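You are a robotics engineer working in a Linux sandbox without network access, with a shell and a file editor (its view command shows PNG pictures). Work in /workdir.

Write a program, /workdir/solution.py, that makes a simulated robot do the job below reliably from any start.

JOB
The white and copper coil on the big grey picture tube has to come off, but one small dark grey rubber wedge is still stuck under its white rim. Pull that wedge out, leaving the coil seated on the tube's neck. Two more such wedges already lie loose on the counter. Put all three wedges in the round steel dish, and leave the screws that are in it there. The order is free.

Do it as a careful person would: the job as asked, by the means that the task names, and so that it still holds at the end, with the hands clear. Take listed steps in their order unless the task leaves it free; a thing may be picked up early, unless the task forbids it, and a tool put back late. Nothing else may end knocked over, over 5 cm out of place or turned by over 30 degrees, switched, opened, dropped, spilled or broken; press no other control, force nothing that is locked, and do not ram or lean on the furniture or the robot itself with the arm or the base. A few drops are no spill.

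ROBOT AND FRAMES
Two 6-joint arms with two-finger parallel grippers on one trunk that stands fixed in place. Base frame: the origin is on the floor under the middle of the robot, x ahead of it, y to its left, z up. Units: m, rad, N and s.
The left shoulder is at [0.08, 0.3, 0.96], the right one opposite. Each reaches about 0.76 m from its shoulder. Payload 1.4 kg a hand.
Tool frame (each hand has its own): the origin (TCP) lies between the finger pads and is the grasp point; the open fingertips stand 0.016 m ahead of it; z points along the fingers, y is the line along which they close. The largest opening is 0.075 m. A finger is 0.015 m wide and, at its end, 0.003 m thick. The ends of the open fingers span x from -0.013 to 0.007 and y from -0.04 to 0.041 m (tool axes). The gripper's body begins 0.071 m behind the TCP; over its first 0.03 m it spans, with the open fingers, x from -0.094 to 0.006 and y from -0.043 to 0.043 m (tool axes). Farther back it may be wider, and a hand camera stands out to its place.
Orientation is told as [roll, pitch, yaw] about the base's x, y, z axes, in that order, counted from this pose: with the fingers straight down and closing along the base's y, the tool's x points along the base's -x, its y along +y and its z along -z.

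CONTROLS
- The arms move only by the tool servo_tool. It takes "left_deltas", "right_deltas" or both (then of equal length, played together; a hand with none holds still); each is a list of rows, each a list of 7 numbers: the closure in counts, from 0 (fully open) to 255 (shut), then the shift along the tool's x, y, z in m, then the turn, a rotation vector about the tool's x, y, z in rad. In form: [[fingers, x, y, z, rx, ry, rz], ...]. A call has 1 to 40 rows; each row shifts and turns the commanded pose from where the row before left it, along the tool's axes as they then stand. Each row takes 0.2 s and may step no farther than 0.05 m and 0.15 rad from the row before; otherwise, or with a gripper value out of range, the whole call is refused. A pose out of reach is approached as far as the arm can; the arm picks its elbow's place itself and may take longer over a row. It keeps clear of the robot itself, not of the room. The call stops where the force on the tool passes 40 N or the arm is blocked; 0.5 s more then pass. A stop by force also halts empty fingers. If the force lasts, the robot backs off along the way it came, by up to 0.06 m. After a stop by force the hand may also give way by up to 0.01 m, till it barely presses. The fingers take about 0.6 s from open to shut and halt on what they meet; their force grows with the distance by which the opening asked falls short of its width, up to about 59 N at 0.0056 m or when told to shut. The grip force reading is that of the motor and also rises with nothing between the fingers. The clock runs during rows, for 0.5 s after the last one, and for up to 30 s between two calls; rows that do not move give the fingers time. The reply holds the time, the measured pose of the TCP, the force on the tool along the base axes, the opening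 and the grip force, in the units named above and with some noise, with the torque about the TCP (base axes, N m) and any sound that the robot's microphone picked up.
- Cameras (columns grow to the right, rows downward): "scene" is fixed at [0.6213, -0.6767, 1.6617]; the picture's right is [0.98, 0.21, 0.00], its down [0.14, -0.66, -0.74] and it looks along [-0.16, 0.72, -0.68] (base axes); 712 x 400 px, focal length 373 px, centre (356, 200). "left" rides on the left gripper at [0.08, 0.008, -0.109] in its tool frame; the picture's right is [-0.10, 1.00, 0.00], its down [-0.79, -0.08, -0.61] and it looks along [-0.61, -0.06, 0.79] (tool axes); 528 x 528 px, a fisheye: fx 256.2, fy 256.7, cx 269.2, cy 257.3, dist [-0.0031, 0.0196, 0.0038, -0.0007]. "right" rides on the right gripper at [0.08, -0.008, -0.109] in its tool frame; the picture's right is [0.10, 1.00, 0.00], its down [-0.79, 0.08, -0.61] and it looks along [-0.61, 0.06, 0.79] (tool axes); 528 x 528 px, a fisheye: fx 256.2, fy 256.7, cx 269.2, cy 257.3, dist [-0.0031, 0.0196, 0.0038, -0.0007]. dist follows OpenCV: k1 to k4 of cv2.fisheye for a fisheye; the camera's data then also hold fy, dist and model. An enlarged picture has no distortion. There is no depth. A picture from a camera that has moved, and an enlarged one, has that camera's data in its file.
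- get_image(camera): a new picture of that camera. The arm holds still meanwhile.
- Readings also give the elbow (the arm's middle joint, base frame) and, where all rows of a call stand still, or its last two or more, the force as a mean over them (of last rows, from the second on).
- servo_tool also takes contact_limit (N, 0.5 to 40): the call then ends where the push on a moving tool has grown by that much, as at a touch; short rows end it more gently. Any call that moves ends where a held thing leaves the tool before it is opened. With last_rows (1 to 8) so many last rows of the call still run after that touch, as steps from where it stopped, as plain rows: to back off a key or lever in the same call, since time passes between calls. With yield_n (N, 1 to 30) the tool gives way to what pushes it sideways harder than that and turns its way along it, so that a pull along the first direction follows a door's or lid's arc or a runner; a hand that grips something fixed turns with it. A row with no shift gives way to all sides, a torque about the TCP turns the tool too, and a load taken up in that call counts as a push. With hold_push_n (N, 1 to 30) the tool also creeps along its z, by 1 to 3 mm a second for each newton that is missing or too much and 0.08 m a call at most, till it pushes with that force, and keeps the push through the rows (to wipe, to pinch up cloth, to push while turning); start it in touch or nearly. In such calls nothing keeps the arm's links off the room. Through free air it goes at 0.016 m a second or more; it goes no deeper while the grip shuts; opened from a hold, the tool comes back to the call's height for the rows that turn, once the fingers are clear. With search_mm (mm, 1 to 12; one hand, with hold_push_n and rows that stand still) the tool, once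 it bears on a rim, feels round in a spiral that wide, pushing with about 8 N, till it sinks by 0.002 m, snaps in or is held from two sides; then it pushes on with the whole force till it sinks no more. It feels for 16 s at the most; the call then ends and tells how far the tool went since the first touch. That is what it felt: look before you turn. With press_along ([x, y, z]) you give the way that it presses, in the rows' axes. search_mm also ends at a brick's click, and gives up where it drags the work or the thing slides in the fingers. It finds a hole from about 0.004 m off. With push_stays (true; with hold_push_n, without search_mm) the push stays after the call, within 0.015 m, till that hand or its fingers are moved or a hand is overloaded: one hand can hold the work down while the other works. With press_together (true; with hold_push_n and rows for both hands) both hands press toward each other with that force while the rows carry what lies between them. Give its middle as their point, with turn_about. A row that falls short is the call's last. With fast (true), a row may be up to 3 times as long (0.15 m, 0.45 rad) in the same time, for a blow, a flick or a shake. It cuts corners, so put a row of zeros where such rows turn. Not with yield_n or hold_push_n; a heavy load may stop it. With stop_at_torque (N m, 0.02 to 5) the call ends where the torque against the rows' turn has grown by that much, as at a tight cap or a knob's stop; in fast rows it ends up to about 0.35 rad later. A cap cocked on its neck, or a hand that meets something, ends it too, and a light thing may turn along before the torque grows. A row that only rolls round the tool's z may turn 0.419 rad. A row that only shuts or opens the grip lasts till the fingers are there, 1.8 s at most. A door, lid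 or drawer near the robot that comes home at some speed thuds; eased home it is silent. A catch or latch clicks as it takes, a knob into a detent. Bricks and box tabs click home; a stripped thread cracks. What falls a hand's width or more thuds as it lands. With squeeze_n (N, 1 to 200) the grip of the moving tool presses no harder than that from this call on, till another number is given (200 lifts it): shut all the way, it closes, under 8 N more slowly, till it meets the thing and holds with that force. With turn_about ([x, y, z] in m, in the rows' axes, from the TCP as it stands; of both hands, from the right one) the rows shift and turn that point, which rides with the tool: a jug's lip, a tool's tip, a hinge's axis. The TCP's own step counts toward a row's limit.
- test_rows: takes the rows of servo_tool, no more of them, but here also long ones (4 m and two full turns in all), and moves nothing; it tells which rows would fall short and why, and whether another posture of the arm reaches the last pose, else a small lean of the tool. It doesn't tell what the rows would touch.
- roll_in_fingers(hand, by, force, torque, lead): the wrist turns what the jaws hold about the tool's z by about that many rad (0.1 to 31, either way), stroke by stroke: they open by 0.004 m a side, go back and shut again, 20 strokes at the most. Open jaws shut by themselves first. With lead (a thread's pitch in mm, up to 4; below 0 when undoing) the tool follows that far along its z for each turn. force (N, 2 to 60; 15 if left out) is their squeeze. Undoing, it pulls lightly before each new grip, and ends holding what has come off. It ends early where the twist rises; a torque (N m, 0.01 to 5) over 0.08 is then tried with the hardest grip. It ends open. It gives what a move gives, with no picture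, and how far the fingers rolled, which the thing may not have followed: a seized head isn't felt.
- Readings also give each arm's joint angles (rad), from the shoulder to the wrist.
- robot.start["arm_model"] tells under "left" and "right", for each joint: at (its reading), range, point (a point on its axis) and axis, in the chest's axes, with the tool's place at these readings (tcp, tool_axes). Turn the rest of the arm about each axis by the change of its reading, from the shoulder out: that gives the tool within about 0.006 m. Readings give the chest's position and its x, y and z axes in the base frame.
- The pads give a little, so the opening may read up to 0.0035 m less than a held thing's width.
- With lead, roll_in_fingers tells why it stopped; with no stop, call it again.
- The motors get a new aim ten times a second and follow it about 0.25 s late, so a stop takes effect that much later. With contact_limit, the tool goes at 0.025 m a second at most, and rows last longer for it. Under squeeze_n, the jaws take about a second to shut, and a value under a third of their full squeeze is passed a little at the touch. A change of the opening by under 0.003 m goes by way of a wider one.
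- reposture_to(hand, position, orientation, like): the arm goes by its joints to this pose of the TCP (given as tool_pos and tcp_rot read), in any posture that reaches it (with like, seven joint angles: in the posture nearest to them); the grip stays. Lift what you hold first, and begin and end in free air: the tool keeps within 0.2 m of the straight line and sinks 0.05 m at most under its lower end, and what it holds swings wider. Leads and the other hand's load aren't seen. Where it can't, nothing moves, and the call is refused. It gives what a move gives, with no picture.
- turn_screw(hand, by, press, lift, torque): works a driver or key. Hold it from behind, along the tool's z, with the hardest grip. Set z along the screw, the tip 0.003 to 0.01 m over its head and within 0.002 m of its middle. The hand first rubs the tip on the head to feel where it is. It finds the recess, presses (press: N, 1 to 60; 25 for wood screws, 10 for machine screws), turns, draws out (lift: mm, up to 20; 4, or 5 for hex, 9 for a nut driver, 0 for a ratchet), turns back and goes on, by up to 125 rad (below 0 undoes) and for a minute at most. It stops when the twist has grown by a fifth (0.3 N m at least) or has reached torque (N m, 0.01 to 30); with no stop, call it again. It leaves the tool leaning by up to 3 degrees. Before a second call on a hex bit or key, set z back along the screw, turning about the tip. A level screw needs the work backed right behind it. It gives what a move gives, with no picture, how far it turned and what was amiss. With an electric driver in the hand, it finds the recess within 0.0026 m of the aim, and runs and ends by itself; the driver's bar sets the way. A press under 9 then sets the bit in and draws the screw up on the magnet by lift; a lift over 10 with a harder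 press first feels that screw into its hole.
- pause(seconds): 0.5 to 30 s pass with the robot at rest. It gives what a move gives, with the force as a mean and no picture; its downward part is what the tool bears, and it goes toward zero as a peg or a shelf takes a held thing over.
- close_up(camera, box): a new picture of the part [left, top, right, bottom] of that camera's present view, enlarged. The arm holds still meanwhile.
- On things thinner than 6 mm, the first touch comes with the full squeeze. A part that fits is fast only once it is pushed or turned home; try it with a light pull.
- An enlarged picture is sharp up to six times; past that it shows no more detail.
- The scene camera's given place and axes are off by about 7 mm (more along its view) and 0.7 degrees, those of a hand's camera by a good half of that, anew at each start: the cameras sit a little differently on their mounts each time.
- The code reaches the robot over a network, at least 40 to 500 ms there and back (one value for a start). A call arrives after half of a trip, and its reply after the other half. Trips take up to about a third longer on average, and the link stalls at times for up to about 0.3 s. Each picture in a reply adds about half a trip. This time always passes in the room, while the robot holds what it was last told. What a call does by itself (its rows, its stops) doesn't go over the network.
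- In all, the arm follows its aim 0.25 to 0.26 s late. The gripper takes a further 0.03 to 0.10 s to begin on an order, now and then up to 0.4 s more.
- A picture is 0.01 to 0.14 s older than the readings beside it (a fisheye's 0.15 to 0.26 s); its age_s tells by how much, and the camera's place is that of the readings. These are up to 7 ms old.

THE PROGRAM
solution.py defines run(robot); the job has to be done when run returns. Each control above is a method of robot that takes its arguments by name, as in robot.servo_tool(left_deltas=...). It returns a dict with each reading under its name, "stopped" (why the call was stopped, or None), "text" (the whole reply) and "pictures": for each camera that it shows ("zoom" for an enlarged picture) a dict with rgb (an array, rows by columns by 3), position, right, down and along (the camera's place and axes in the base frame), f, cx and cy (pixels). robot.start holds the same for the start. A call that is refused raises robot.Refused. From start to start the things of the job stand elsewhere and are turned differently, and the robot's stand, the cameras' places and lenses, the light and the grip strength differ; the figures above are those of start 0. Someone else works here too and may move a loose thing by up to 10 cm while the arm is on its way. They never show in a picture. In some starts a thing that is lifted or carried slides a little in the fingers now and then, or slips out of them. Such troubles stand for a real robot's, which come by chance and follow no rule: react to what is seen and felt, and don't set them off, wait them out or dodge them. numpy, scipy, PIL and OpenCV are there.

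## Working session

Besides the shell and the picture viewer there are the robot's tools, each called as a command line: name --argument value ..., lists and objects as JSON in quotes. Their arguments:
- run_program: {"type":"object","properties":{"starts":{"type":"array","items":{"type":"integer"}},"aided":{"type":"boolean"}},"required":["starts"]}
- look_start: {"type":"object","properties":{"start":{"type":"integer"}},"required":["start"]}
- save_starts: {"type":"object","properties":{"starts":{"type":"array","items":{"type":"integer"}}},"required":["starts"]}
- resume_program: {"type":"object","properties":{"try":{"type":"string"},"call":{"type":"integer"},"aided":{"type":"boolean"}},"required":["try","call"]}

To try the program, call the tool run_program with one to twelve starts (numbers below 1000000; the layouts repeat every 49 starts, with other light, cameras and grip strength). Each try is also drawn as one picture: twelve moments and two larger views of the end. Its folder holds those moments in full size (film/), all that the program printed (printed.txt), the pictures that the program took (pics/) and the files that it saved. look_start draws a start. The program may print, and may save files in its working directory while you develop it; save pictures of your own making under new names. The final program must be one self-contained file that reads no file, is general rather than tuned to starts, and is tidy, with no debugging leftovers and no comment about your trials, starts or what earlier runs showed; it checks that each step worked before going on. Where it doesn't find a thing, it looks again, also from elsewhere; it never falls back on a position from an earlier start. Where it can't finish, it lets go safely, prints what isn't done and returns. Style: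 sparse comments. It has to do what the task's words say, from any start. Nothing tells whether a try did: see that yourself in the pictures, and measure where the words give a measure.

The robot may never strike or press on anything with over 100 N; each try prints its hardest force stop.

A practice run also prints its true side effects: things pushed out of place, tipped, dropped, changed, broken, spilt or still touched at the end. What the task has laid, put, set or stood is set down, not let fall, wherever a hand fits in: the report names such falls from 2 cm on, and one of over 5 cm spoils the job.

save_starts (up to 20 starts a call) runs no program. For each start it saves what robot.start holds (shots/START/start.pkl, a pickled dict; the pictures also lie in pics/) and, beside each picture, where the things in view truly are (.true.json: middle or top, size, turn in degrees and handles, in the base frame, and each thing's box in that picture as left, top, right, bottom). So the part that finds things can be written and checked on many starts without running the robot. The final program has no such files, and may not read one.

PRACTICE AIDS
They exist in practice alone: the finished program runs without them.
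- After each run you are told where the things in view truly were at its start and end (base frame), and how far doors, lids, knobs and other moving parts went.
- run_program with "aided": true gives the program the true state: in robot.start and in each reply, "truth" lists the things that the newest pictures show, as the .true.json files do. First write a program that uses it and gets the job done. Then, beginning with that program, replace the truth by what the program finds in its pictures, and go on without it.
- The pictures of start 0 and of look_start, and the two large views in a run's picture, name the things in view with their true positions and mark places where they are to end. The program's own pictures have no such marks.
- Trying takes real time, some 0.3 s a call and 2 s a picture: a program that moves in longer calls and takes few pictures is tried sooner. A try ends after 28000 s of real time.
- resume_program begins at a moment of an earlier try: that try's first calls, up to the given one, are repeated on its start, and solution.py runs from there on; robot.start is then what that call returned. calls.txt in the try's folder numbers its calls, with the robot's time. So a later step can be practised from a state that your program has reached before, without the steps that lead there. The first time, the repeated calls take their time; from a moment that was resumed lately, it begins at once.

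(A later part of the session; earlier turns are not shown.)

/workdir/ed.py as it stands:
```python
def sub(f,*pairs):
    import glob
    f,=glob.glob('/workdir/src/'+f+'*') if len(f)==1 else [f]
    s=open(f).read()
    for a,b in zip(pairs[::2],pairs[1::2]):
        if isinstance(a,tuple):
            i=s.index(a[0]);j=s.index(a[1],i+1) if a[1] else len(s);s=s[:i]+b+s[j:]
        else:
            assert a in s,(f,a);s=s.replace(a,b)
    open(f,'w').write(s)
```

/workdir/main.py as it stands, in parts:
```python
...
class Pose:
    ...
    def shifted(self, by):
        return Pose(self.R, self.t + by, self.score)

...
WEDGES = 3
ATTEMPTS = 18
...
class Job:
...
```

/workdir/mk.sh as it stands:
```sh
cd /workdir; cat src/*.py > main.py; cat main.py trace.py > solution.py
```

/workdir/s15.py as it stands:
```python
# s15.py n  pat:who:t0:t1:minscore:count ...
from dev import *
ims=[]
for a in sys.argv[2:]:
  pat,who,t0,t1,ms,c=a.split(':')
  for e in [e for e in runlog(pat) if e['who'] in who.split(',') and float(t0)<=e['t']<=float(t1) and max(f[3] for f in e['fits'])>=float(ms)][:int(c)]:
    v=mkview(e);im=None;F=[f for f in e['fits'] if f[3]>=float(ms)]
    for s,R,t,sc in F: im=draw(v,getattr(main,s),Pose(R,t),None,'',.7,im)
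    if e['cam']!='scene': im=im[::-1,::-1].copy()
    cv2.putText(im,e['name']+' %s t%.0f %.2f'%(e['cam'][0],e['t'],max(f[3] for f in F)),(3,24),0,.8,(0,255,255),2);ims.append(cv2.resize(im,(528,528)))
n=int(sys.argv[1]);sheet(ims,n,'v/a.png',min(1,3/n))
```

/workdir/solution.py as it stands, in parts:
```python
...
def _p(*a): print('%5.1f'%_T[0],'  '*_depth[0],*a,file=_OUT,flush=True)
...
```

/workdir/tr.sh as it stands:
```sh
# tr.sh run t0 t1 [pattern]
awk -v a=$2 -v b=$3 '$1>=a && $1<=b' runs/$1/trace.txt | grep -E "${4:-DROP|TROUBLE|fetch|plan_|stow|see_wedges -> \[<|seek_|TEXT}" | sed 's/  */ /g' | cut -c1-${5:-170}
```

run_program --starts '[146,99,103,169,100,102,104,105,106,107,108,109]'

```text
start 146: the program ran to its end; ended at 285 s after 136 calls; force stops 0; side effects: none; picture: runs/026_start146/film.png
truly, at the start (base frame, m): rubber wedge middle [0.601, 0.269, 1.05], turned -167.0 degrees; steel parts dish middle [0.47, -0.01, 0.921], turned -90.0 degrees; rubber wedge middle [0.544, -0.123, 0.907], turned 123.0 degrees; rubber wedge middle [0.595, -0.208, 0.906], turned -57.0 degrees; enamel mug middle [0.47, -0.405, 0.94], turned -180.0 degrees; tube screw middle [0.47, -0.036, 0.925], turned -90.0 degrees; water bottle middle [0.59, -0.405, 1.006], turned -90.0 degrees; tube screw middle [0.447, 0.003, 0.925], turned -10.0 degrees; stove kettle middle [0.495, -0.555, 1.012], turned 180.0 degrees; kettle lid middle [0.478, -0.555, 1.037], turned 180.0 degrees; tube screw middle [0.493, 0.003, 0.925], turned -50.0 degrees; lid middle [0.59, -0.405, 1.11], turned -90.0 degrees; picture tube middle [0.716, 0.3, 1.066], turned -60.0 degrees; deflection yoke middle [0.69, 0.29, 1.11], turned -60.0 degrees; degaussing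 lead middle [0.729, 0.351, 1.006]
truly, at the end (base frame, m): rubber wedge middle [0.44, -0.032, 0.921], turned 113.0 degrees; steel parts dish middle [0.47, -0.01, 0.921], turned -90.0 degrees; rubber wedge middle [0.508, -0.03, 0.921], turned 65.0 degrees; rubber wedge middle [0.47, 0.03, 0.92], turned -2.0 degrees; tube screw middle [0.47, -0.036, 0.925], turned -90.0 degrees; tube screw middle [0.448, 0.003, 0.925], turned -10.0 degrees; lid middle [0.59, -0.405, 1.11], turned -90.0 degrees; tube screw middle [0.493, 0.003, 0.925], turned -50.0 degrees; deflection yoke middle [0.69, 0.29, 1.11], turned -60.0 degrees; enamel mug middle [0.47, -0.405, 0.94], turned -180.0 degrees; water bottle middle [0.59, -0.405, 1.006], turned -90.0 degrees; picture tube middle [0.716, 0.3, 1.066], turned -60.0 degrees; degaussing lead middle [0.729, 0.351, 1.006]; kettle lid middle [0.478, -0.555, 1.037], turned 180.0 degrees; stove kettle middle [0.495, -0.555, 1.012], turned 180.0 degrees
truly, parts that move: yoke clamp screw turns from 0 (shut) to 1080 (open) degrees: 0 at the start, 0 to 0 on the way, 0 at the end
Setback: the wedge is no longer where it was seen.
All three wedges are in the dish.
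t 284.9 pics 73 cpu 56

start 99: the program ran to its end; ended at 371 s after 147 calls; force stops 0; side effects: none; picture: runs/026_start99/film.png
truly, at the start (base frame, m): rubber wedge middle [0.651, 0.269, 1.05], turned -167.0 degrees; steel parts dish middle [0.52, -0.01, 0.921], turned -90.0 degrees; rubber wedge middle [0.691, -0.055, 0.907], turned -40.0 degrees; rubber wedge middle [0.659, -0.118, 0.906], turned -109.0 degrees; enamel mug middle [0.52, -0.405, 0.94], turned -180.0 degrees; tube screw middle [0.52, -0.036, 0.925], turned -90.0 degrees; tube screw middle [0.497, 0.003, 0.925], turned -10.0 degrees; stove kettle middle [0.545, -0.555, 1.012], turned 180.0 degrees; water bottle middle [0.64, -0.405, 1.006], turned -90.0 degrees; kettle lid middle [0.528, -0.555, 1.037], turned 180.0 degrees; tube screw middle [0.543, 0.003, 0.925], turned -50.0 degrees; lid middle [0.64, -0.405, 1.11], turned -90.0 degrees; picture tube middle [0.766, 0.3, 1.066], turned -60.0 degrees
truly, at the end (base frame, m): rubber wedge middle [0.49, -0.039, 0.921], turned 123.0 degrees; steel parts dish middle [0.52, -0.01, 0.921], turned -90.0 degrees; rubber wedge middle [0.561, -0.025, 0.921], turned -128.0 degrees; rubber wedge middle [0.526, 0.032, 0.92], turned -174.0 degrees; lid middle [0.64, -0.405, 1.11], turned -90.0 degrees; enamel mug middle [0.52, -0.405, 0.94], turned -180.0 degrees; yoke clamp screw middle [0.745, 0.265, 1.159], turned to 0.0 degrees (shut 0.0, open 1080.0); water bottle middle [0.64, -0.405, 1.006], turned -90.0 degrees; deflection yoke middle [0.74, 0.29, 1.11], turned -60.0 degrees; tube screw middle [0.52, -0.036, 0.925], turned -90.0 degrees; kettle lid middle [0.528, -0.555, 1.037], turned 180.0 degrees; tube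 screw middle [0.498, 0.003, 0.925], turned -10.0 degrees; tube screw middle [0.543, 0.003, 0.925], turned -50.0 degrees; stove kettle middle [0.545, -0.555, 1.012], turned 180.0 degrees; picture tube middle [0.766, 0.3, 1.066], turned -60.0 degrees
truly, parts that move: yoke clamp screw turns from 0 (shut) to 1080 (open) degrees: 0 at the start, 0 to 0 on the way, 0 at the end
All three wedges are in the dish.
t 370.8 pics 74 cpu 76

start 103: the program ran to its end; ended at 307 s after 148 calls; force stops 0; side effects: none; picture: runs/026_start103/film.png
truly, at the start (base frame, m): rubber wedge middle [0.701, 0.269, 1.05], turned -167.0 degrees; steel parts dish middle [0.57, -0.01, 0.921], turned -90.0 degrees; rubber wedge middle [0.729, -0.192, 0.907], turned -53.0 degrees; rubber wedge middle [0.662, -0.252, 0.906], turned -84.0 degrees; enamel mug middle [0.57, -0.405, 0.94], turned -180.0 degrees; tube screw middle [0.57, -0.036, 0.925], turned -90.0 degrees; water bottle middle [0.69, -0.405, 1.006], turned -90.0 degrees; tube screw middle [0.547, 0.003, 0.925], turned -10.0 degrees; stove kettle middle [0.595, -0.555, 1.012], turned 180.0 degrees; kettle lid middle [0.578, -0.555, 1.037], turned 180.0 degrees; tube screw middle [0.593, 0.003, 0.925], turned -50.0 degrees; lid middle [0.69, -0.405, 1.11], turned -90.0 degrees; picture tube middle [0.816, 0.3, 1.066], turned -60.0 degrees; deflection yoke middle [0.79, 0.29, 1.11], turned -60.0 degrees
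truly, at the end (base frame, m): rubber wedge middle [0.58, 0.026, 0.921], turned -160.0 degrees; steel parts dish middle [0.57, -0.01, 0.921], turned -90.0 degrees; rubber wedge middle [0.607, -0.04, 0.921], turned -126.0 degrees; rubber wedge middle [0.537, -0.03, 0.92], turned -63.0 degrees; tube screw middle [0.57, -0.036, 0.925], turned -90.0 degrees; tube screw middle [0.548, 0.003, 0.925], turned -10.0 degrees; tube screw middle [0.593, 0.003, 0.925], turned -50.0 degrees; lid middle [0.69, -0.405, 1.11], turned -90.0 degrees; enamel mug middle [0.57, -0.405, 0.94], turned -180.0 degrees; deflection yoke middle [0.79, 0.29, 1.11], turned -60.0 degrees; water bottle middle [0.69, -0.405, 1.006], turned -90.0 degrees
truly, parts that move: yoke clamp screw turns from 0 (shut) to 1080 (open) degrees: 0 at the start, 0 to 0 on the way, 0 at the end
Setback: the wedge is no longer where it was seen.
All three wedges are in the dish.
t 306.8 pics 79 cpu 72

start 169: the program ran to its end; ended at 274 s after 137 calls; force stops 0; side effects: none; picture: runs/026_start169/film.png
truly, at the start (base frame, m): rubber wedge middle [0.701, 0.169, 1.05], turned -167.0 degrees; steel parts dish middle [0.57, -0.11, 0.921], turned -90.0 degrees; rubber wedge middle [0.735, -0.268, 0.907], turned -86.0 degrees; rubber wedge middle [0.578, -0.226, 0.906], turned -114.0 degrees; tube screw middle [0.57, -0.136, 0.925], turned -90.0 degrees; tube screw middle [0.547, -0.097, 0.925], turned -10.0 degrees; enamel mug middle [0.57, -0.505, 0.94], turned -180.0 degrees; tube screw middle [0.593, -0.097, 0.925], turned -50.0 degrees; water bottle middle [0.69, -0.505, 1.006], turned -90.0 degrees; stove kettle middle [0.595, -0.655, 1.012], turned 180.0 degrees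; picture tube middle [0.816, 0.2, 1.066], turned -60.0 degrees; kettle lid middle [0.578, -0.655, 1.037], turned 180.0 degrees; lid middle [0.69, -0.505, 1.11], turned -90.0 degrees
truly, at the end (base frame, m): rubber wedge middle [0.544, -0.136, 0.921], turned 113.0 degrees; steel parts dish middle [0.57, -0.11, 0.921], turned -90.0 degrees; rubber wedge middle [0.615, -0.127, 0.921], turned -115.0 degrees; rubber wedge middle [0.574, -0.065, 0.92], turned -166.0 degrees; tube screw middle [0.57, -0.136, 0.925], turned -90.0 degrees; tube screw middle [0.547, -0.097, 0.925], turned -10.0 degrees; tube screw middle [0.592, -0.097, 0.925], turned -50.0 degrees; lid middle [0.69, -0.505, 1.11], turned -90.0 degrees; enamel mug middle [0.57, -0.505, 0.94], turned -180.0 degrees; yoke clamp screw middle [0.795, 0.165, 1.159], turned to 0.0 degrees (shut 0.0, open 1080.0); deflection yoke middle [0.79, 0.19, 1.11], turned -60.0 degrees
truly, parts that move: yoke clamp screw turns from 0 (shut) to 1080 (open) degrees: 0 at the start, 0 to 0 on the way, 0 at the end
All three wedges are in the dish.
t 274.4 pics 76 cpu 60

start 100: the program ran to its end; ended at 218 s after 114 calls; force stops 0; side effects: none; picture: runs/026_start100/film.png
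truly, at the start (base frame, m): rubber wedge middle [0.601, 0.219, 1.05], turned -167.0 degrees; steel parts dish middle [0.47, -0.06, 0.921], turned -90.0 degrees; rubber wedge middle [0.563, -0.247, 0.907], turned 171.0 degrees; rubber wedge middle [0.639, -0.201, 0.906], turned 118.0 degrees; enamel mug middle [0.47, -0.455, 0.94], turned -180.0 degrees; tube screw middle [0.47, -0.086, 0.925], turned -90.0 degrees; tube screw middle [0.447, -0.047, 0.925], turned -10.0 degrees; tube screw middle [0.493, -0.047, 0.925], turned -50.0 degrees; water bottle middle [0.59, -0.455, 1.006], turned -90.0 degrees; stove kettle middle [0.495, -0.605, 1.012], turned 180.0 degrees; kettle lid middle [0.478, -0.605, 1.037], turned 180.0 degrees; picture tube middle [0.716, 0.25, 1.066], turned -60.0 degrees; lid middle [0.59, -0.455, 1.11], turned -90.0 degrees; deflection yoke middle [0.69, 0.24, 1.11], turned -60.0 degrees; degaussing lead middle [0.729, 0.301, 1.006]
truly, at the end (base frame, m): rubber wedge middle [0.439, -0.085, 0.921], turned 109.0 degrees; steel parts dish middle [0.47, -0.06, 0.921], turned -90.0 degrees; rubber wedge middle [0.476, -0.019, 0.921], turned -169.0 degrees; rubber wedge middle [0.506, -0.085, 0.92], turned 57.0 degrees; lid middle [0.59, -0.455, 1.11], turned -90.0 degrees; deflection yoke middle [0.69, 0.24, 1.11], turned -60.0 degrees; tube screw middle [0.47, -0.086, 0.925], turned -90.0 degrees; tube screw middle [0.447, -0.047, 0.925], turned -10.0 degrees; enamel mug middle [0.47, -0.455, 0.94], turned -180.0 degrees; water bottle middle [0.59, -0.455, 1.006], turned -90.0 degrees; tube screw middle [0.492, -0.047, 0.925], turned -50.0 degrees; picture tube middle [0.716, 0.25, 1.066], turned -60.0 degrees; kettle lid middle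 [0.478, -0.605, 1.037], turned 180.0 degrees; degaussing lead middle [0.729, 0.301, 1.006]
truly, parts that move: yoke clamp screw turns from 0 (shut) to 1080 (open) degrees: 0 at the start, 0 to 0 on the way, -0 at the end
All three wedges are in the dish.
t 218.2 pics 64 cpu 46

start 102: the program ran to its end; ended at 268 s after 133 calls; force stops 0; side effects: none; picture: runs/026_start102/film.png
truly, at the start (base frame, m): rubber wedge middle [0.701, 0.219, 1.05], turned -167.0 degrees; steel parts dish middle [0.57, -0.06, 0.921], turned -90.0 degrees; rubber wedge middle [0.696, -0.109, 0.907], turned 41.0 degrees; rubber wedge middle [0.633, -0.273, 0.906], turned -1.0 degrees; enamel mug middle [0.57, -0.455, 0.94], turned -180.0 degrees; tube screw middle [0.57, -0.086, 0.925], turned -90.0 degrees; tube screw middle [0.547, -0.047, 0.925], turned -10.0 degrees; tube screw middle [0.593, -0.047, 0.925], turned -50.0 degrees; water bottle middle [0.69, -0.455, 1.006], turned -90.0 degrees; stove kettle middle [0.595, -0.605, 1.012], turned 180.0 degrees; lid middle [0.69, -0.455, 1.11], turned -90.0 degrees; picture tube middle [0.816, 0.25, 1.066], turned -60.0 degrees; deflection yoke middle [0.79, 0.24, 1.11], turned -60.0 degrees; degaussing lead middle [0.829, 0.301, 1.006]
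truly, at the end (base frame, m): rubber wedge middle [0.547, -0.081, 0.921], turned 93.0 degrees; steel parts dish middle [0.571, -0.061, 0.921], turned -90.0 degrees; rubber wedge middle [0.583, -0.022, 0.921], turned -1.0 degrees; rubber wedge middle [0.61, -0.081, 0.92], turned 48.0 degrees; tube screw middle [0.571, -0.087, 0.925], turned -90.0 degrees; tube screw middle [0.548, -0.048, 0.925], turned -10.0 degrees; tube screw middle [0.593, -0.048, 0.925], turned -50.0 degrees; deflection yoke middle [0.79, 0.24, 1.11], turned -60.0 degrees; lid middle [0.69, -0.455, 1.11], turned -90.0 degrees; enamel mug middle [0.57, -0.455, 0.94], turned -180.0 degrees; water bottle middle [0.69, -0.455, 1.006], turned -90.0 degrees; picture tube middle [0.816, 0.25, 1.066], turned -60.0 degrees
truly, parts that move: yoke clamp screw turns from 0 (shut) to 1080 (open) degrees: 0 at the start, 0 to 0 on the way, 0 at the end
Setback: what the hand goes for is no longer where it was seen.
All three wedges are in the dish.
t 268.3 pics 72 cpu 53

start 104: the program ran to its end; ended at 269 s after 113 calls; force stops 0; side effects: none; picture: runs/026_start104/film.png
truly, at the start (base frame, m): rubber wedge middle [0.651, 0.219, 1.05], turned -167.0 degrees; steel parts dish middle [0.52, -0.06, 0.921], turned -90.0 degrees; rubber wedge middle [0.679, -0.11, 0.907], turned -59.0 degrees; rubber wedge middle [0.662, -0.243, 0.906], turned -35.0 degrees; enamel mug middle [0.52, -0.455, 0.94], turned -180.0 degrees; tube screw middle [0.52, -0.086, 0.925], turned -90.0 degrees; tube screw middle [0.497, -0.047, 0.925], turned -10.0 degrees; tube screw middle [0.543, -0.047, 0.925], turned -50.0 degrees; water bottle middle [0.64, -0.455, 1.006], turned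 -90.0 degrees; stove kettle middle [0.545, -0.605, 1.012], turned 180.0 degrees; kettle lid middle [0.528, -0.605, 1.037], turned 180.0 degrees; lid middle [0.64, -0.455, 1.11], turned -90.0 degrees; picture tube middle [0.766, 0.25, 1.066], turned -60.0 degrees
truly, at the end (base frame, m): rubber wedge middle [0.493, -0.088, 0.921], turned 95.0 degrees; steel parts dish middle [0.52, -0.06, 0.921], turned -90.0 degrees; rubber wedge middle [0.527, -0.014, 0.921], turned 1.0 degrees; rubber wedge middle [0.557, -0.081, 0.92], turned 57.0 degrees; lid middle [0.64, -0.455, 1.11], turned -90.0 degrees; tube screw middle [0.521, -0.086, 0.925], turned -91.0 degrees; tube screw middle [0.497, -0.047, 0.925], turned -10.0 degrees; deflection yoke middle [0.74, 0.24, 1.11], turned -60.0 degrees; tube screw middle [0.542, -0.047, 0.925], turned -50.0 degrees; enamel mug middle [0.52, -0.455, 0.94], turned -180.0 degrees; water bottle middle [0.64, -0.455, 1.006], turned -90.0 degrees; kettle lid middle [0.528, -0.605, 1.037], turned 180.0 degrees; picture tube middle [0.766, 0.25, 1.066], turned -60.0 degrees
truly, parts that move: yoke clamp screw turns from 0 (shut) to 1080 (open) degrees: 0 at the start, 0 to 0 on the way, 0 at the end
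All three wedges are in the dish.
t 268.6 pics 61 cpu 48

start 105: the program ran to its end; ended at 213 s after 111 calls; force stops 0; side effects: none; picture: runs/026_start105/film.png
truly, at the start (base frame, m): rubber wedge middle [0.651, 0.219, 1.05], turned -167.0 degrees; steel parts dish middle [0.52, -0.06, 0.921], turned -90.0 degrees; rubber wedge middle [0.672, -0.131, 0.907], turned 90.0 degrees; rubber wedge middle [0.601, -0.208, 0.906], turned 119.0 degrees; enamel mug middle [0.52, -0.455, 0.94], turned -180.0 degrees; tube screw middle [0.52, -0.086, 0.925], turned -90.0 degrees; tube screw middle [0.497, -0.047, 0.925], turned -10.0 degrees; tube screw middle [0.543, -0.047, 0.925], turned -50.0 degrees; water bottle middle [0.64, -0.455, 1.006], turned -90.0 degrees; stove kettle middle [0.545, -0.605, 1.012], turned 180.0 degrees; kettle lid middle [0.528, -0.605, 1.037], turned 180.0 degrees; picture tube middle [0.766, 0.25, 1.066], turned -60.0 degrees
truly, at the end (base frame, m): rubber wedge middle [0.49, -0.087, 0.921], turned 109.0 degrees; steel parts dish middle [0.52, -0.06, 0.921], turned -90.0 degrees; rubber wedge middle [0.556, -0.078, 0.921], turned 68.0 degrees; rubber wedge middle [0.528, -0.021, 0.92], turned -178.0 degrees; lid middle [0.64, -0.455, 1.11], turned -90.0 degrees; tube screw middle [0.52, -0.086, 0.925], turned -90.0 degrees; tube screw middle [0.498, -0.047, 0.925], turned -10.0 degrees; enamel mug middle [0.52, -0.455, 0.94], turned -180.0 degrees; deflection yoke middle [0.74, 0.24, 1.11], turned -60.0 degrees; tube screw middle [0.542, -0.047, 0.925], turned -50.0 degrees; water bottle middle [0.64, -0.455, 1.006], turned -90.0 degrees; kettle lid middle [0.528, -0.605, 1.037], turned 180.0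 degrees; picture tube middle [0.766, 0.25, 1.066], turned -60.0 degrees
truly, parts that move: yoke clamp screw turns from 0 (shut) to 1080 (open) degrees: 0 at the start, 0 to 0 on the way, 0 at the end
All three wedges are in the dish.
t 212.5 pics 59 cpu 46

start 106: the program ran to its end; ended at 218 s after 116 calls; force stops 0; side effects: none; picture: runs/026_start106/film.png
truly, at the start (base frame, m): rubber wedge middle [0.651, 0.169, 1.05], turned -167.0 degrees; steel parts dish middle [0.52, -0.11, 0.921], turned -90.0 degrees; rubber wedge middle [0.56, -0.216, 0.907], turned -15.0 degrees; rubber wedge middle [0.552, -0.305, 0.906], turned 41.0 degrees; tube screw middle [0.52, -0.136, 0.925], turned -90.0 degrees; tube screw middle [0.497, -0.097, 0.925], turned -10.0 degrees; enamel mug middle [0.52, -0.505, 0.94], turned -180.0 degrees; tube screw middle [0.543, -0.097, 0.925], turned -50.0 degrees; water bottle middle [0.64, -0.505, 1.006], turned -90.0 degrees; stove kettle middle [0.545, -0.655, 1.012], turned 180.0 degrees
truly, at the end (base frame, m): rubber wedge middle [0.492, -0.136, 0.921], turned 90.0 degrees; steel parts dish middle [0.52, -0.11, 0.921], turned -90.0 degrees; rubber wedge middle [0.551, -0.125, 0.921], turned 52.0 degrees; rubber wedge middle [0.514, -0.073, 0.92], turned 2.0 degrees; tube screw middle [0.52, -0.136, 0.925], turned -90.0 degrees; tube screw middle [0.498, -0.097, 0.925], turned -10.0 degrees; tube screw middle [0.541, -0.095, 0.925], turned -47.0 degrees; lid middle [0.64, -0.505, 1.11], turned -90.0 degrees; deflection yoke middle [0.74, 0.19, 1.11], turned -60.0 degrees; enamel mug middle [0.52, -0.505, 0.94], turned -180.0 degrees; water bottle middle [0.64, -0.505, 1.006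], turned -90.0 degrees
truly, parts that move: yoke clamp screw turns from 0 (shut) to 1080 (open) degrees: 0 at the start, 0 to 0 on the way, 0 at the end
All three wedges are in the dish.
t 218.1 pics 63 cpu 44

start 107: the program ran to its end; ended at 281 s after 115 calls; force stops 0; side effects: none; picture: runs/026_start107/film.png
truly, at the start (base frame, m): rubber wedge middle [0.651, 0.219, 1.05], turned -167.0 degrees; steel parts dish middle [0.52, -0.06, 0.921], turned -90.0 degrees; rubber wedge middle [0.678, -0.16, 0.907], turned 81.0 degrees; rubber wedge middle [0.574, -0.323, 0.906], turned 71.0 degrees; enamel mug middle [0.52, -0.455, 0.94], turned -180.0 degrees; tube screw middle [0.52, -0.086, 0.925], turned -90.0 degrees; tube screw middle [0.497, -0.047, 0.925], turned -10.0 degrees; tube screw middle [0.543, -0.047, 0.925], turned -50.0 degrees; water bottle middle [0.64, -0.455, 1.006], turned -90.0 degrees; stove kettle middle [0.545, -0.605, 1.012], turned 180.0 degrees; kettle lid middle [0.528, -0.605, 1.037], turned 180.0 degrees; lid middle [0.64, -0.455, 1.11], turned -90.0 degrees; picture tube middle [0.766, 0.25, 1.066], turned -60.0 degrees
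truly, at the end (base frame, m): rubber wedge middle [0.492, -0.085, 0.921], turned 107.0 degrees; steel parts dish middle [0.52, -0.06, 0.921], turned -90.0 degrees; rubber wedge middle [0.552, -0.088, 0.921], turned 65.0 degrees; rubber wedge middle [0.525, -0.022, 0.92], turned -175.0 degrees; lid middle [0.64, -0.455, 1.11], turned -90.0 degrees; tube screw middle [0.52, -0.086, 0.925], turned -90.0 degrees; tube screw middle [0.497, -0.047, 0.925], turned -10.0 degrees; enamel mug middle [0.52, -0.455, 0.94], turned -180.0 degrees; deflection yoke middle [0.74, 0.24, 1.11], turned -60.0 degrees; tube screw middle [0.542, -0.047, 0.925], turned -50.0 degrees; water bottle middle [0.64, -0.455, 1.006], turned -90.0 degrees; kettle lid middle [0.528, -0.605, 1.037], turned 180.0 degrees; picture tube middle [0.766, 0.25, 1.066], turned -60.0 degrees
truly, parts that move: yoke clamp screw turns from 0 (shut) to 1080 (open) degrees: 0 at the start, 0 to 0 on the way, 0 at the end
All three wedges are in the dish.
t 280.4 pics 63 cpu 49

start 108: the program ran to its end; ended at 303 s after 138 calls; force stops 0; side effects: none; picture: runs/026_start108/film.png
truly, at the start (base frame, m): rubber wedge middle [0.651, 0.169, 1.05], turned -167.0 degrees; steel parts dish middle [0.52, -0.11, 0.921], turned -90.0 degrees; rubber wedge middle [0.629, -0.168, 0.907], turned 111.0 degrees; rubber wedge middle [0.502, -0.304, 0.906], turned 64.0 degrees; tube screw middle [0.52, -0.136, 0.925], turned -90.0 degrees; tube screw middle [0.497, -0.097, 0.925], turned -10.0 degrees; enamel mug middle [0.52, -0.505, 0.94], turned -180.0 degrees; tube screw middle [0.543, -0.097, 0.925], turned -50.0 degrees; water bottle middle [0.64, -0.505, 1.006], turned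 -90.0 degrees; stove kettle middle [0.545, -0.655, 1.012], turned 180.0 degrees
truly, at the end (base frame, m): rubber wedge middle [0.493, -0.14, 0.921], turned 103.0 degrees; steel parts dish middle [0.52, -0.11, 0.921], turned -90.0 degrees; rubber wedge middle [0.518, -0.067, 0.921], turned 1.0 degrees; rubber wedge middle [0.557, -0.129, 0.92], turned 61.0 degrees; tube screw middle [0.497, -0.097, 0.925], turned -10.0 degrees; tube screw middle [0.52, -0.136, 0.925], turned -90.0 degrees; tube screw middle [0.542, -0.097, 0.925], turned -50.0 degrees; deflection yoke middle [0.74, 0.19, 1.11], turned -60.0 degrees; picture tube middle [0.766, 0.2, 1.066], turned -60.0 degrees; lid middle [0.64, -0.505, 1.11], turned -90.0 degrees; degaussing lead middle [0.779, 0.251, 1.006]; enamel mug middle [0.52, -0.505, 0.94], turned -180.0 degrees
truly, parts that move: yoke clamp screw turns from 0 (shut) to 1080 (open) degrees: 0 at the start, 0 to 0 on the way, 0 at the end
Setback: the wedge is no longer where it was seen.
All three wedges are in the dish.
t 302.8 pics 75 cpu 55

start 109: the program ran to its end; ended at 259 s after 131 calls; force stops 0; side effects: none; picture: runs/026_start109/film.png
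truly, at the start (base frame, m): rubber wedge middle [0.651, 0.219, 1.05], turned -167.0 degrees; steel parts dish middle [0.52, -0.06, 0.921], turned -90.0 degrees; rubber wedge middle [0.627, -0.158, 0.907], turned -95.0 degrees; rubber wedge middle [0.578, -0.282, 0.906], turned -139.0 degrees; enamel mug middle [0.52, -0.455, 0.94], turned -180.0 degrees; tube screw middle [0.52, -0.086, 0.925], turned -90.0 degrees; tube screw middle [0.497, -0.047, 0.925], turned -10.0 degrees; tube screw middle [0.543, -0.047, 0.925], turned -50.0 degrees; water bottle middle [0.64, -0.455, 1.006], turned -90.0 degrees; stove kettle middle [0.545, -0.605, 1.012], turned 180.0 degrees; kettle lid middle [0.528, -0.605, 1.037], turned 180.0 degrees; lid middle [0.64, -0.455, 1.11], turned -90.0 degrees; picture tube middle [0.766, 0.25, 1.066], turned -60.0 degrees
truly, at the end (base frame, m): rubber wedge middle [0.489, -0.087, 0.921], turned 99.0 degrees; steel parts dish middle [0.52, -0.06, 0.921], turned -90.0 degrees; rubber wedge middle [0.528, -0.017, 0.921], turned -174.0 degrees; rubber wedge middle [0.555, -0.075, 0.92], turned -129.0 degrees; tube screw middle [0.52, -0.086, 0.925], turned -90.0 degrees; tube screw middle [0.497, -0.047, 0.925], turned -10.0 degrees; tube screw middle [0.542, -0.047, 0.925], turned -50.0 degrees; yoke clamp screw middle [0.745, 0.215, 1.159], turned to 0.0 degrees (shut 0.0, open 1080.0); deflection yoke middle [0.74, 0.24, 1.11], turned -60.0 degrees; lid middle [0.64, -0.455, 1.11], turned -90.0 degrees; enamel mug middle [0.52, -0.455, 0.94], turned -180.0 degrees; picture tube middle [0.766, 0.25, 1.066], turned -60.0 degrees; water bottle middle [0.64, -0.455, 1.006], turned -90.0 degrees; degaussing lead middle [0.779, 0.301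, 1.006]
truly, parts that move: yoke clamp screw turns from 0 (shut) to 1080 (open) degrees: 0 at the start, 0 to 0 on the way, 0 at the end
Setback: what the hand goes for is no longer where it was seen.
All three wedges are in the dish.
t 258.7 pics 70 cpu 51
```

```bash
cd /workdir && cp main.py best4.py && python - <<'E'
from ed import sub
sub('h','''        elif len(bench.stowed) < WEDGES:
''','''        elif min(len(bench.stowed), self.placed + self.lost) < WEDGES:
''','self.setbacks = self.placed = 0','self.setbacks = self.placed = self.lost = 0',
'''            if lost:
                arm.held, self.lost_at''','''            if lost:
                self.lost += 1
                arm.held, self.lost_at''')
E
sh mk.sh; cat >> solution.py <<'E'
_stow=Job.stow
def _st(job,arm):
    b=job.bench;a=np.random.uniform(0,6.28);d=np.random.uniform(.05,.09)*np.array([np.cos(a),np.sin(a),0])
    if not job.setbacks:
        print('belief moved',d);_p('BELIEF',d)
        b.dish=b.dish+d;b.screws=[s.shifted(d) for s in b.screws];b.stowed=[s.shifted(d) for s in b.stowed]
    _stow(job,arm)
Job.stow=_st;ATTEMPTS=3
E
python -c "import solution"
```

```text
(no output)
```

run_program --starts '[100,105,106,92]' --aided true

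```text
start 100: the program ran to its end; ended at 224 s after 114 calls; force stops 0; side effects: none; picture: runs/027_start100/film.png
truly, at the start (base frame, m): rubber wedge middle [0.601, 0.219, 1.05], turned -167.0 degrees; steel parts dish middle [0.47, -0.06, 0.921], turned -90.0 degrees; rubber wedge middle [0.563, -0.247, 0.907], turned 171.0 degrees; rubber wedge middle [0.639, -0.201, 0.906], turned 118.0 degrees; enamel mug middle [0.47, -0.455, 0.94], turned -180.0 degrees; tube screw middle [0.47, -0.086, 0.925], turned -90.0 degrees; tube screw middle [0.447, -0.047, 0.925], turned -10.0 degrees; tube screw middle [0.493, -0.047, 0.925], turned -50.0 degrees; water bottle middle [0.59, -0.455, 1.006], turned -90.0 degrees; stove kettle middle [0.495, -0.605, 1.012], turned 180.0 degrees; kettle lid middle [0.478, -0.605, 1.037], turned 180.0 degrees; picture tube middle [0.716, 0.25, 1.066], turned -60.0 degrees; lid middle [0.59, -0.455, 1.11], turned -90.0 degrees; deflection yoke middle [0.69, 0.24, 1.11], turned -60.0 degrees; degaussing lead middle [0.729, 0.301, 1.006]
truly, at the end (base frame, m): rubber wedge middle [0.468, -0.048, 0.921], turned 160.0 degrees; steel parts dish middle [0.468, -0.06, 0.921], turned -88.0 degrees; rubber wedge middle [0.569, -0.162, 0.907], turned -172.0 degrees; rubber wedge middle [0.639, -0.201, 0.906], turned 118.0 degrees; lid middle [0.59, -0.455, 1.11], turned -90.0 degrees; enamel mug middle [0.47, -0.455, 0.94], turned -180.0 degrees; water bottle middle [0.59, -0.455, 1.006], turned -90.0 degrees; kettle lid middle [0.478, -0.605, 1.037], turned 180.0 degrees; tube screw middle [0.462, -0.111, 0.925], turned -87.0 degrees; tube screw middle [0.44, -0.102, 0.925], turned -100.0 degrees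; stove kettle middle [0.495, -0.605, 1.012], turned 180.0 degrees; tube screw middle [0.483, -0.109, 0.925], turned -90.0 degrees; deflection yoke middle [0.69, 0.24, 1.11], turned -60.0 degrees; degaussing lead middle [0.729, 0.301, 1.006]; picture tube middle [0.716, 0.25, 1.066], turned -60.0 degrees
truly, parts that move: yoke clamp screw turns from 0 (shut) to 1080 (open) degrees: 0 at the start, 0 to 0 on the way, 0 at the end
belief moved [ 0.007 -0.08   0.   ]
Setback: the hand did not come down where it should.
Setback: what the hand goes for is no longer where it was seen.
Not done: 1 of the 3 wedges were last seen in the dish.
t 223.9 pics 60 cpu 45

start 105: the program ran to its end; ended at 242 s after 115 calls; force stops 0; side effects: none; picture: runs/027_start105/film.png
truly, at the start (base frame, m): rubber wedge middle [0.651, 0.219, 1.05], turned -167.0 degrees; steel parts dish middle [0.52, -0.06, 0.921], turned -90.0 degrees; rubber wedge middle [0.672, -0.131, 0.907], turned 90.0 degrees; rubber wedge middle [0.601, -0.208, 0.906], turned 119.0 degrees; enamel mug middle [0.52, -0.455, 0.94], turned -180.0 degrees; tube screw middle [0.52, -0.086, 0.925], turned -90.0 degrees; tube screw middle [0.497, -0.047, 0.925], turned -10.0 degrees; tube screw middle [0.543, -0.047, 0.925], turned -50.0 degrees; water bottle middle [0.64, -0.455, 1.006], turned -90.0 degrees; stove kettle middle [0.545, -0.605, 1.012], turned 180.0 degrees; kettle lid middle [0.528, -0.605, 1.037], turned 180.0 degrees; picture tube middle [0.766, 0.25, 1.066], turned -60.0 degrees
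truly, at the end (base frame, m): rubber wedge middle [0.492, -0.089, 0.921], turned 115.0 degrees; steel parts dish middle [0.52, -0.06, 0.921], turned -89.0 degrees; rubber wedge middle [0.559, -0.079, 0.921], turned 57.0 degrees; rubber wedge middle [0.645, -0.127, 0.906], turned -165.0 degrees; lid middle [0.64, -0.455, 1.11], turned -90.0 degrees; tube screw middle [0.52, -0.086, 0.925], turned -89.0 degrees; tube screw middle [0.497, -0.047, 0.925], turned -9.0 degrees; tube screw middle [0.542, -0.046, 0.925], turned -49.0 degrees; deflection yoke middle [0.74, 0.24, 1.11], turned -60.0 degrees; enamel mug middle [0.52, -0.455, 0.94], turned -180.0 degrees; water bottle middle [0.64, -0.455, 1.006], turned -90.0 degrees; kettle lid middle [0.528, -0.605, 1.037], turned 180.0 degrees
truly, parts that move: yoke clamp screw turns from 0 (shut) to 1080 (open) degrees: 0 at the start, 0 to 0 on the way, 0 at the end
belief moved [-0.05  -0.025  0.   ]
belief moved [-0.031 -0.05   0.   ]
Not done: 2 of the 3 wedges were last seen in the dish.
t 241.5 pics 62 cpu 56

start 106: the program ran to its end; ended at 203 s after 115 calls; force stops 0; side effects: none; picture: runs/027_start106/film.png
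truly, at the start (base frame, m): rubber wedge middle [0.651, 0.169, 1.05], turned -167.0 degrees; steel parts dish middle [0.52, -0.11, 0.921], turned -90.0 degrees; rubber wedge middle [0.56, -0.216, 0.907], turned -15.0 degrees; rubber wedge middle [0.552, -0.305, 0.906], turned 41.0 degrees; tube screw middle [0.52, -0.136, 0.925], turned -90.0 degrees; tube screw middle [0.497, -0.097, 0.925], turned -10.0 degrees; enamel mug middle [0.52, -0.505, 0.94], turned -180.0 degrees; tube screw middle [0.543, -0.097, 0.925], turned -50.0 degrees; water bottle middle [0.64, -0.505, 1.006], turned -90.0 degrees; stove kettle middle [0.545, -0.655, 1.012], turned 180.0 degrees
truly, at the end (base frame, m): rubber wedge middle [0.491, -0.14, 0.921], turned 94.0 degrees; steel parts dish middle [0.519, -0.111, 0.921], turned -91.0 degrees; rubber wedge middle [0.632, -0.187, 0.907], turned -9.0 degrees; rubber wedge middle [0.555, 0.0, 0.906], turned 33.0 degrees; tube screw middle [0.519, -0.137, 0.925], turned -92.0 degrees; tube screw middle [0.497, -0.097, 0.925], turned -12.0 degrees; tube screw middle [0.542, -0.098, 0.925], turned -51.0 degrees; deflection yoke middle [0.74, 0.19, 1.11], turned -60.0 degrees; lid middle [0.64, -0.505, 1.11], turned -90.0 degrees; picture tube middle [0.766, 0.2, 1.066], turned -60.0 degrees; enamel mug middle [0.52, -0.505, 0.94], turned -180.0 degrees; degaussing lead middle [0.779, 0.251, 1.006]; water bottle middle [0.64, -0.505, 1.006], turned -90.0 degrees
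truly, parts that move: yoke clamp screw turns from 0 (shut) to 1080 (open) degrees: 0 at the start, 0 to 0 on the way, 0 at the end
belief moved [-0.065  0.046  0.   ]
Setback: what the hand goes for is no longer where it was seen.
Not done: 1 of the 3 wedges were last seen in the dish.
t 203.3 pics 68 cpu 46

start 92: the program ran to its end; ended at 221 s after 94 calls; force stops 0; side effects: none; picture: runs/027_start92/film.png
truly, at the start (base frame, m): rubber wedge middle [0.651, 0.269, 1.05], turned -167.0 degrees; steel parts dish middle [0.52, -0.01, 0.921], turned -90.0 degrees; rubber wedge middle [0.661, -0.099, 0.907], turned 83.0 degrees; rubber wedge middle [0.675, -0.185, 0.906], turned 108.0 degrees; enamel mug middle [0.52, -0.405, 0.94], turned -180.0 degrees; tube screw middle [0.52, -0.036, 0.925], turned -90.0 degrees; tube screw middle [0.497, 0.003, 0.925], turned -10.0 degrees; stove kettle middle [0.545, -0.555, 1.012], turned 180.0 degrees; water bottle middle [0.64, -0.405, 1.006], turned -90.0 degrees; kettle lid middle [0.528, -0.555, 1.037], turned 180.0 degrees; tube screw middle [0.543, 0.003, 0.925], turned -50.0 degrees; lid middle [0.64, -0.405, 1.11], turned -90.0 degrees; picture tube middle [0.766, 0.3, 1.066], turned -60.0 degrees
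truly, at the end (base frame, m): rubber wedge middle [0.534, 0.029, 0.921], turned 176.0 degrees; steel parts dish middle [0.52, -0.01, 0.921], turned -90.0 degrees; rubber wedge middle [0.661, -0.099, 0.907], turned 83.0 degrees; rubber wedge middle [0.71, -0.198, 0.906], turned 73.0 degrees; tube screw middle [0.52, -0.036, 0.925], turned -90.0 degrees; tube screw middle [0.498, 0.003, 0.925], turned -10.0 degrees; tube screw middle [0.543, 0.003, 0.925], turned -50.0 degrees; lid middle [0.64, -0.405, 1.11], turned -90.0 degrees; deflection yoke middle [0.74, 0.29, 1.11], turned -60.0 degrees; enamel mug middle [0.52, -0.405, 0.94], turned -180.0 degrees; water bottle middle [0.64, -0.405, 1.006], turned -90.0 degrees; picture tube middle [0.766, 0.3, 1.066], turned -60.0 degrees; degaussing lead middle [0.779, 0.351, 1.006]; kettle lid middle [0.528, -0.555, 1.037], turned 180.0 degrees
truly, parts that move: yoke clamp screw turns from 0 (shut) to 1080 (open) degrees: 0 at the start, 0 to 0 on the way, 0 at the end
belief moved [0.035 0.045 0.   ]
Setback: what the hand goes for is no longer where it was seen.
Not done: 1 of the 3 wedges were last seen in the dish.
t 221.0 pics 52 cpu 55
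```

```bash
cd /workdir && sh tr.sh 027_start100 66 125 'BELIEF|see_round|anchor|plan_|see_dish_again|TROUBLE|play left|inspect' | head -30; for s in 105 106 92; do echo; grep -A14 BELIEF runs/027_start$s/trace.txt | grep -E 'BELIEF|see_round|anchor|see_dish_again|inspect' | sed 's/  */ /g'; done; python s15.py 3 '027_start100:see_round,see_dish_again:70:125:0:6'
```

```text
 66.2 play left pad [0.605 0.216 1.047] [13. 43. -1.] lag [ -2. -1. -11.] F [4.6, -2.0, 5.8] gap 43.1
 67.6 play left pad [0.604 0.216 1.048] [13. 43. -0.] lag [ -1. -1. -15.] F [4.2, -0.9, 5.7] gap 17.9
 68.4 play left pad [0.605 0.217 1.048] [13. 44. -0.] lag [-0. -1. -0.] F [-2.7, -0.1, -1.0] gap 17.9
 69.6 play left pad [0.603 0.215 1.049] [13. 45. -1.] lag [-10. -2. -5.] F [9.0, -1.7, 3.7] gap 17.9
 70.8 play left pad [0.602 0.214 1.049] [14. 47. -1.] lag [-20. -3. -9.] F [12.1, -1.2, 4.9] gap 17.9
 72.0 play left pad [0.601 0.214 1.049] [14. 49. -2.] lag [-30. -5. -13.] F [12.6, 0.2, 3.1] gap 17.5
 73.2 play left pad [0.6 0.214 1.049] [14. 51. -2.] lag [-40. -7. -17.] F [17.1, 0.5, 3.3] gap 17.5
 74.3 play left pad [0.597 0.213 1.048] [15. 53. -3.] lag [-48. -10. -20.] F [18.8, 1.5, 1.9] gap 17.5
 75.5 play left pad [0.547 0.202 1.028] [14. 45. -1.] lag [-10. -1. -4.] F [5.2, -0.7, 2.4] gap 17.5
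 77.5 play left pad [0.548 0.202 1.064] [14. 45. -1.] lag [-1. 0. -1.] F [-4.6, 2.3, -3.0] gap 17.5
 77.5 BELIEF [ 0.007 -0.08 0. ]
 77.5 plan_placing left -> plan(left cost 3.9 pad [ 0.451 -0.157 0.923] [-85. 32. 12.] open 27 room 6.5 el 0.40 None)
 93.7 play left pad [ 0.454 -0.155 0.984] [-83. 37. 15.] lag [-2. -1. -6.] F [-3.1, 6.4, -1.2] gap 17.5
 93.7 see_round left DISH -> <[ 0.485 -0.085 0.898] [113. -11. -3.] 0.47>
 93.7 anchor left 0.47 twist [-11.6 0.1 -3.6] offset [ 2. -33. 9.]
 93.7 plan_placing left -> plan(left cost 4.6 pad [ 0.45 -0.159 0.923] [-80. 41. 5.] open 27 room 6.3 el 0.43 None)
 97.9 play left pad [ 0.45 -0.163 0.981] [-80. 44. 8.] lag [ 0. 4. -4.] F [1.6, -2.3, 1.8] gap 17.5
 97.9 see_round left DISH -> <[ 0.476 -0.139 0.904] [114. 2. -6.] 0.43>
 97.9 anchor left 0.43 twist [-12. 6.3 -3.8] offset [ 18. -32. 7.]
101.4 play left pad [ 0.46 -0.164 0.966] [-79. 43. 7.] lag [-10. 5. -14.] F [4.2, -5.2, 6.3] gap 17.5
101.4 see_dish_again 0.38 offset [ 17. -37. 7.]
104.9 play left pad [ 0.458 -0.18 0.947] [-79. 48. 8.] lag [-13. 24. -36.] F [3.9, -3.9, 7.2] gap 17.5
104.9 see_dish_again 0.38 offset [ 17. -37. 7.]
106.9 play left pad [ 0.452 -0.165 0.962] [-79. 44. 7.] lag [ -7. 13. -16.] F [3.1, -3.7, 3.7] gap 17.5
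106.9 see_dish_again 0.31 offset [ 5. -39. 1.]
110.5 play left pad [ 0.442 -0.176 0.94 ] [-80. 48. 7.] lag [ -1. 31. -36.] F [3.6, -7.0, 8.0] gap 17.5
110.5 see_dish_again 0.31 offset [ 5. -39. 1.]
112.6 play left pad [ 0.451 -0.159 0.959] [-80. 45. 6.] lag [ 1. 14. -21.] F [-6.0, 5.2, 0.6] gap 17.5
112.6 see_dish_again 0.31 offset [ 11. -37. 6.]
116.6 play left pad [ 0.463 -0.175 0.947] [-79. 51. 9.] lag [-11. 39. -50.] F [1.1, -4.8, 7.0] gap 17.5

 75.4 BELIEF [-0.05 -0.025 0. ]
 84.5 see_round left DISH -> <[ 0.539 -0.069 0.899] [128. 1. -2.] 0.54>
 84.5 anchor left 0.54 twist [-0.7 1.8 -1.7] offset [10. -4. 5.]
 84.5 inspect_dish left
 88.7 see_round left DISH -> <[ 0.531 -0.063 0.906] [138. -1. 0.] 0.52>
 88.7 anchor left 0.52 twist [-1.5 0.8 -1.8] offset [13. -8. -2.]
145.0 BELIEF [-0.031 -0.05 0. ]
159.4 see_round right DISH -> <[ 0.538 -0.077 0.904] [164. 1. -1.] 0.59>
159.4 anchor right 0.59 twist [-1.1 -0.2 -0.2] offset [ 15. -17. -1.]
159.4 inspect_dish right
165.7 see_round right DISH -> <[ 0.534 -0.079 0.897] [-152. -1. -1.] 0.71>
165.7 anchor right 0.71 twist [-1.5 -1.1 -0.1] offset [ 15. -14. 1.]

 74.9 BELIEF [-0.065 0.046 0. ]
 84.0 see_round left DISH -> <[ 0.518 -0.022 0.955] [129. -2. 7.] 0.26>
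 84.0 see_round left DISH -> <[ 0.642 -0.127 0.955] [146. -2. 2.] 0.36>
 84.0 see_round left DISH -> <[ 0.627 -0.123 0.958] [159. -3. 2.] 0.38>
 84.0 see_round left DISH -> <[ 0.77 -0.267 0.943] [140. -3. 2.] 0.31>
 84.0 see_round left DISH -> <[ 0.676 -0.18 0.951] [139. 1. 6.] 0.43>
 84.0 inspect_dish left
 91.0 see_round left DISH -> <[ 0.477 -0.088 0.932] [137. -1. -2.] 0.33>

 84.9 BELIEF [0.035 0.045 0. ]
 91.8 see_round left DISH -> <[ 0.519 -0.006 0.88 ] [161. -2. -10.] 0.46>
 91.8 anchor left 0.46 twist [-11.5 3.3 2.5] offset [-9. -1. -1.]
 91.8 inspect_dish left
 96.6 see_round left DISH -> <[ 0.509 -0.037 0.905] [140. 4. 8.] 0.57>
 96.6 anchor left 0.57 twist [-2.8 1.2 2.6] offset [-5. -6. -5.]
```

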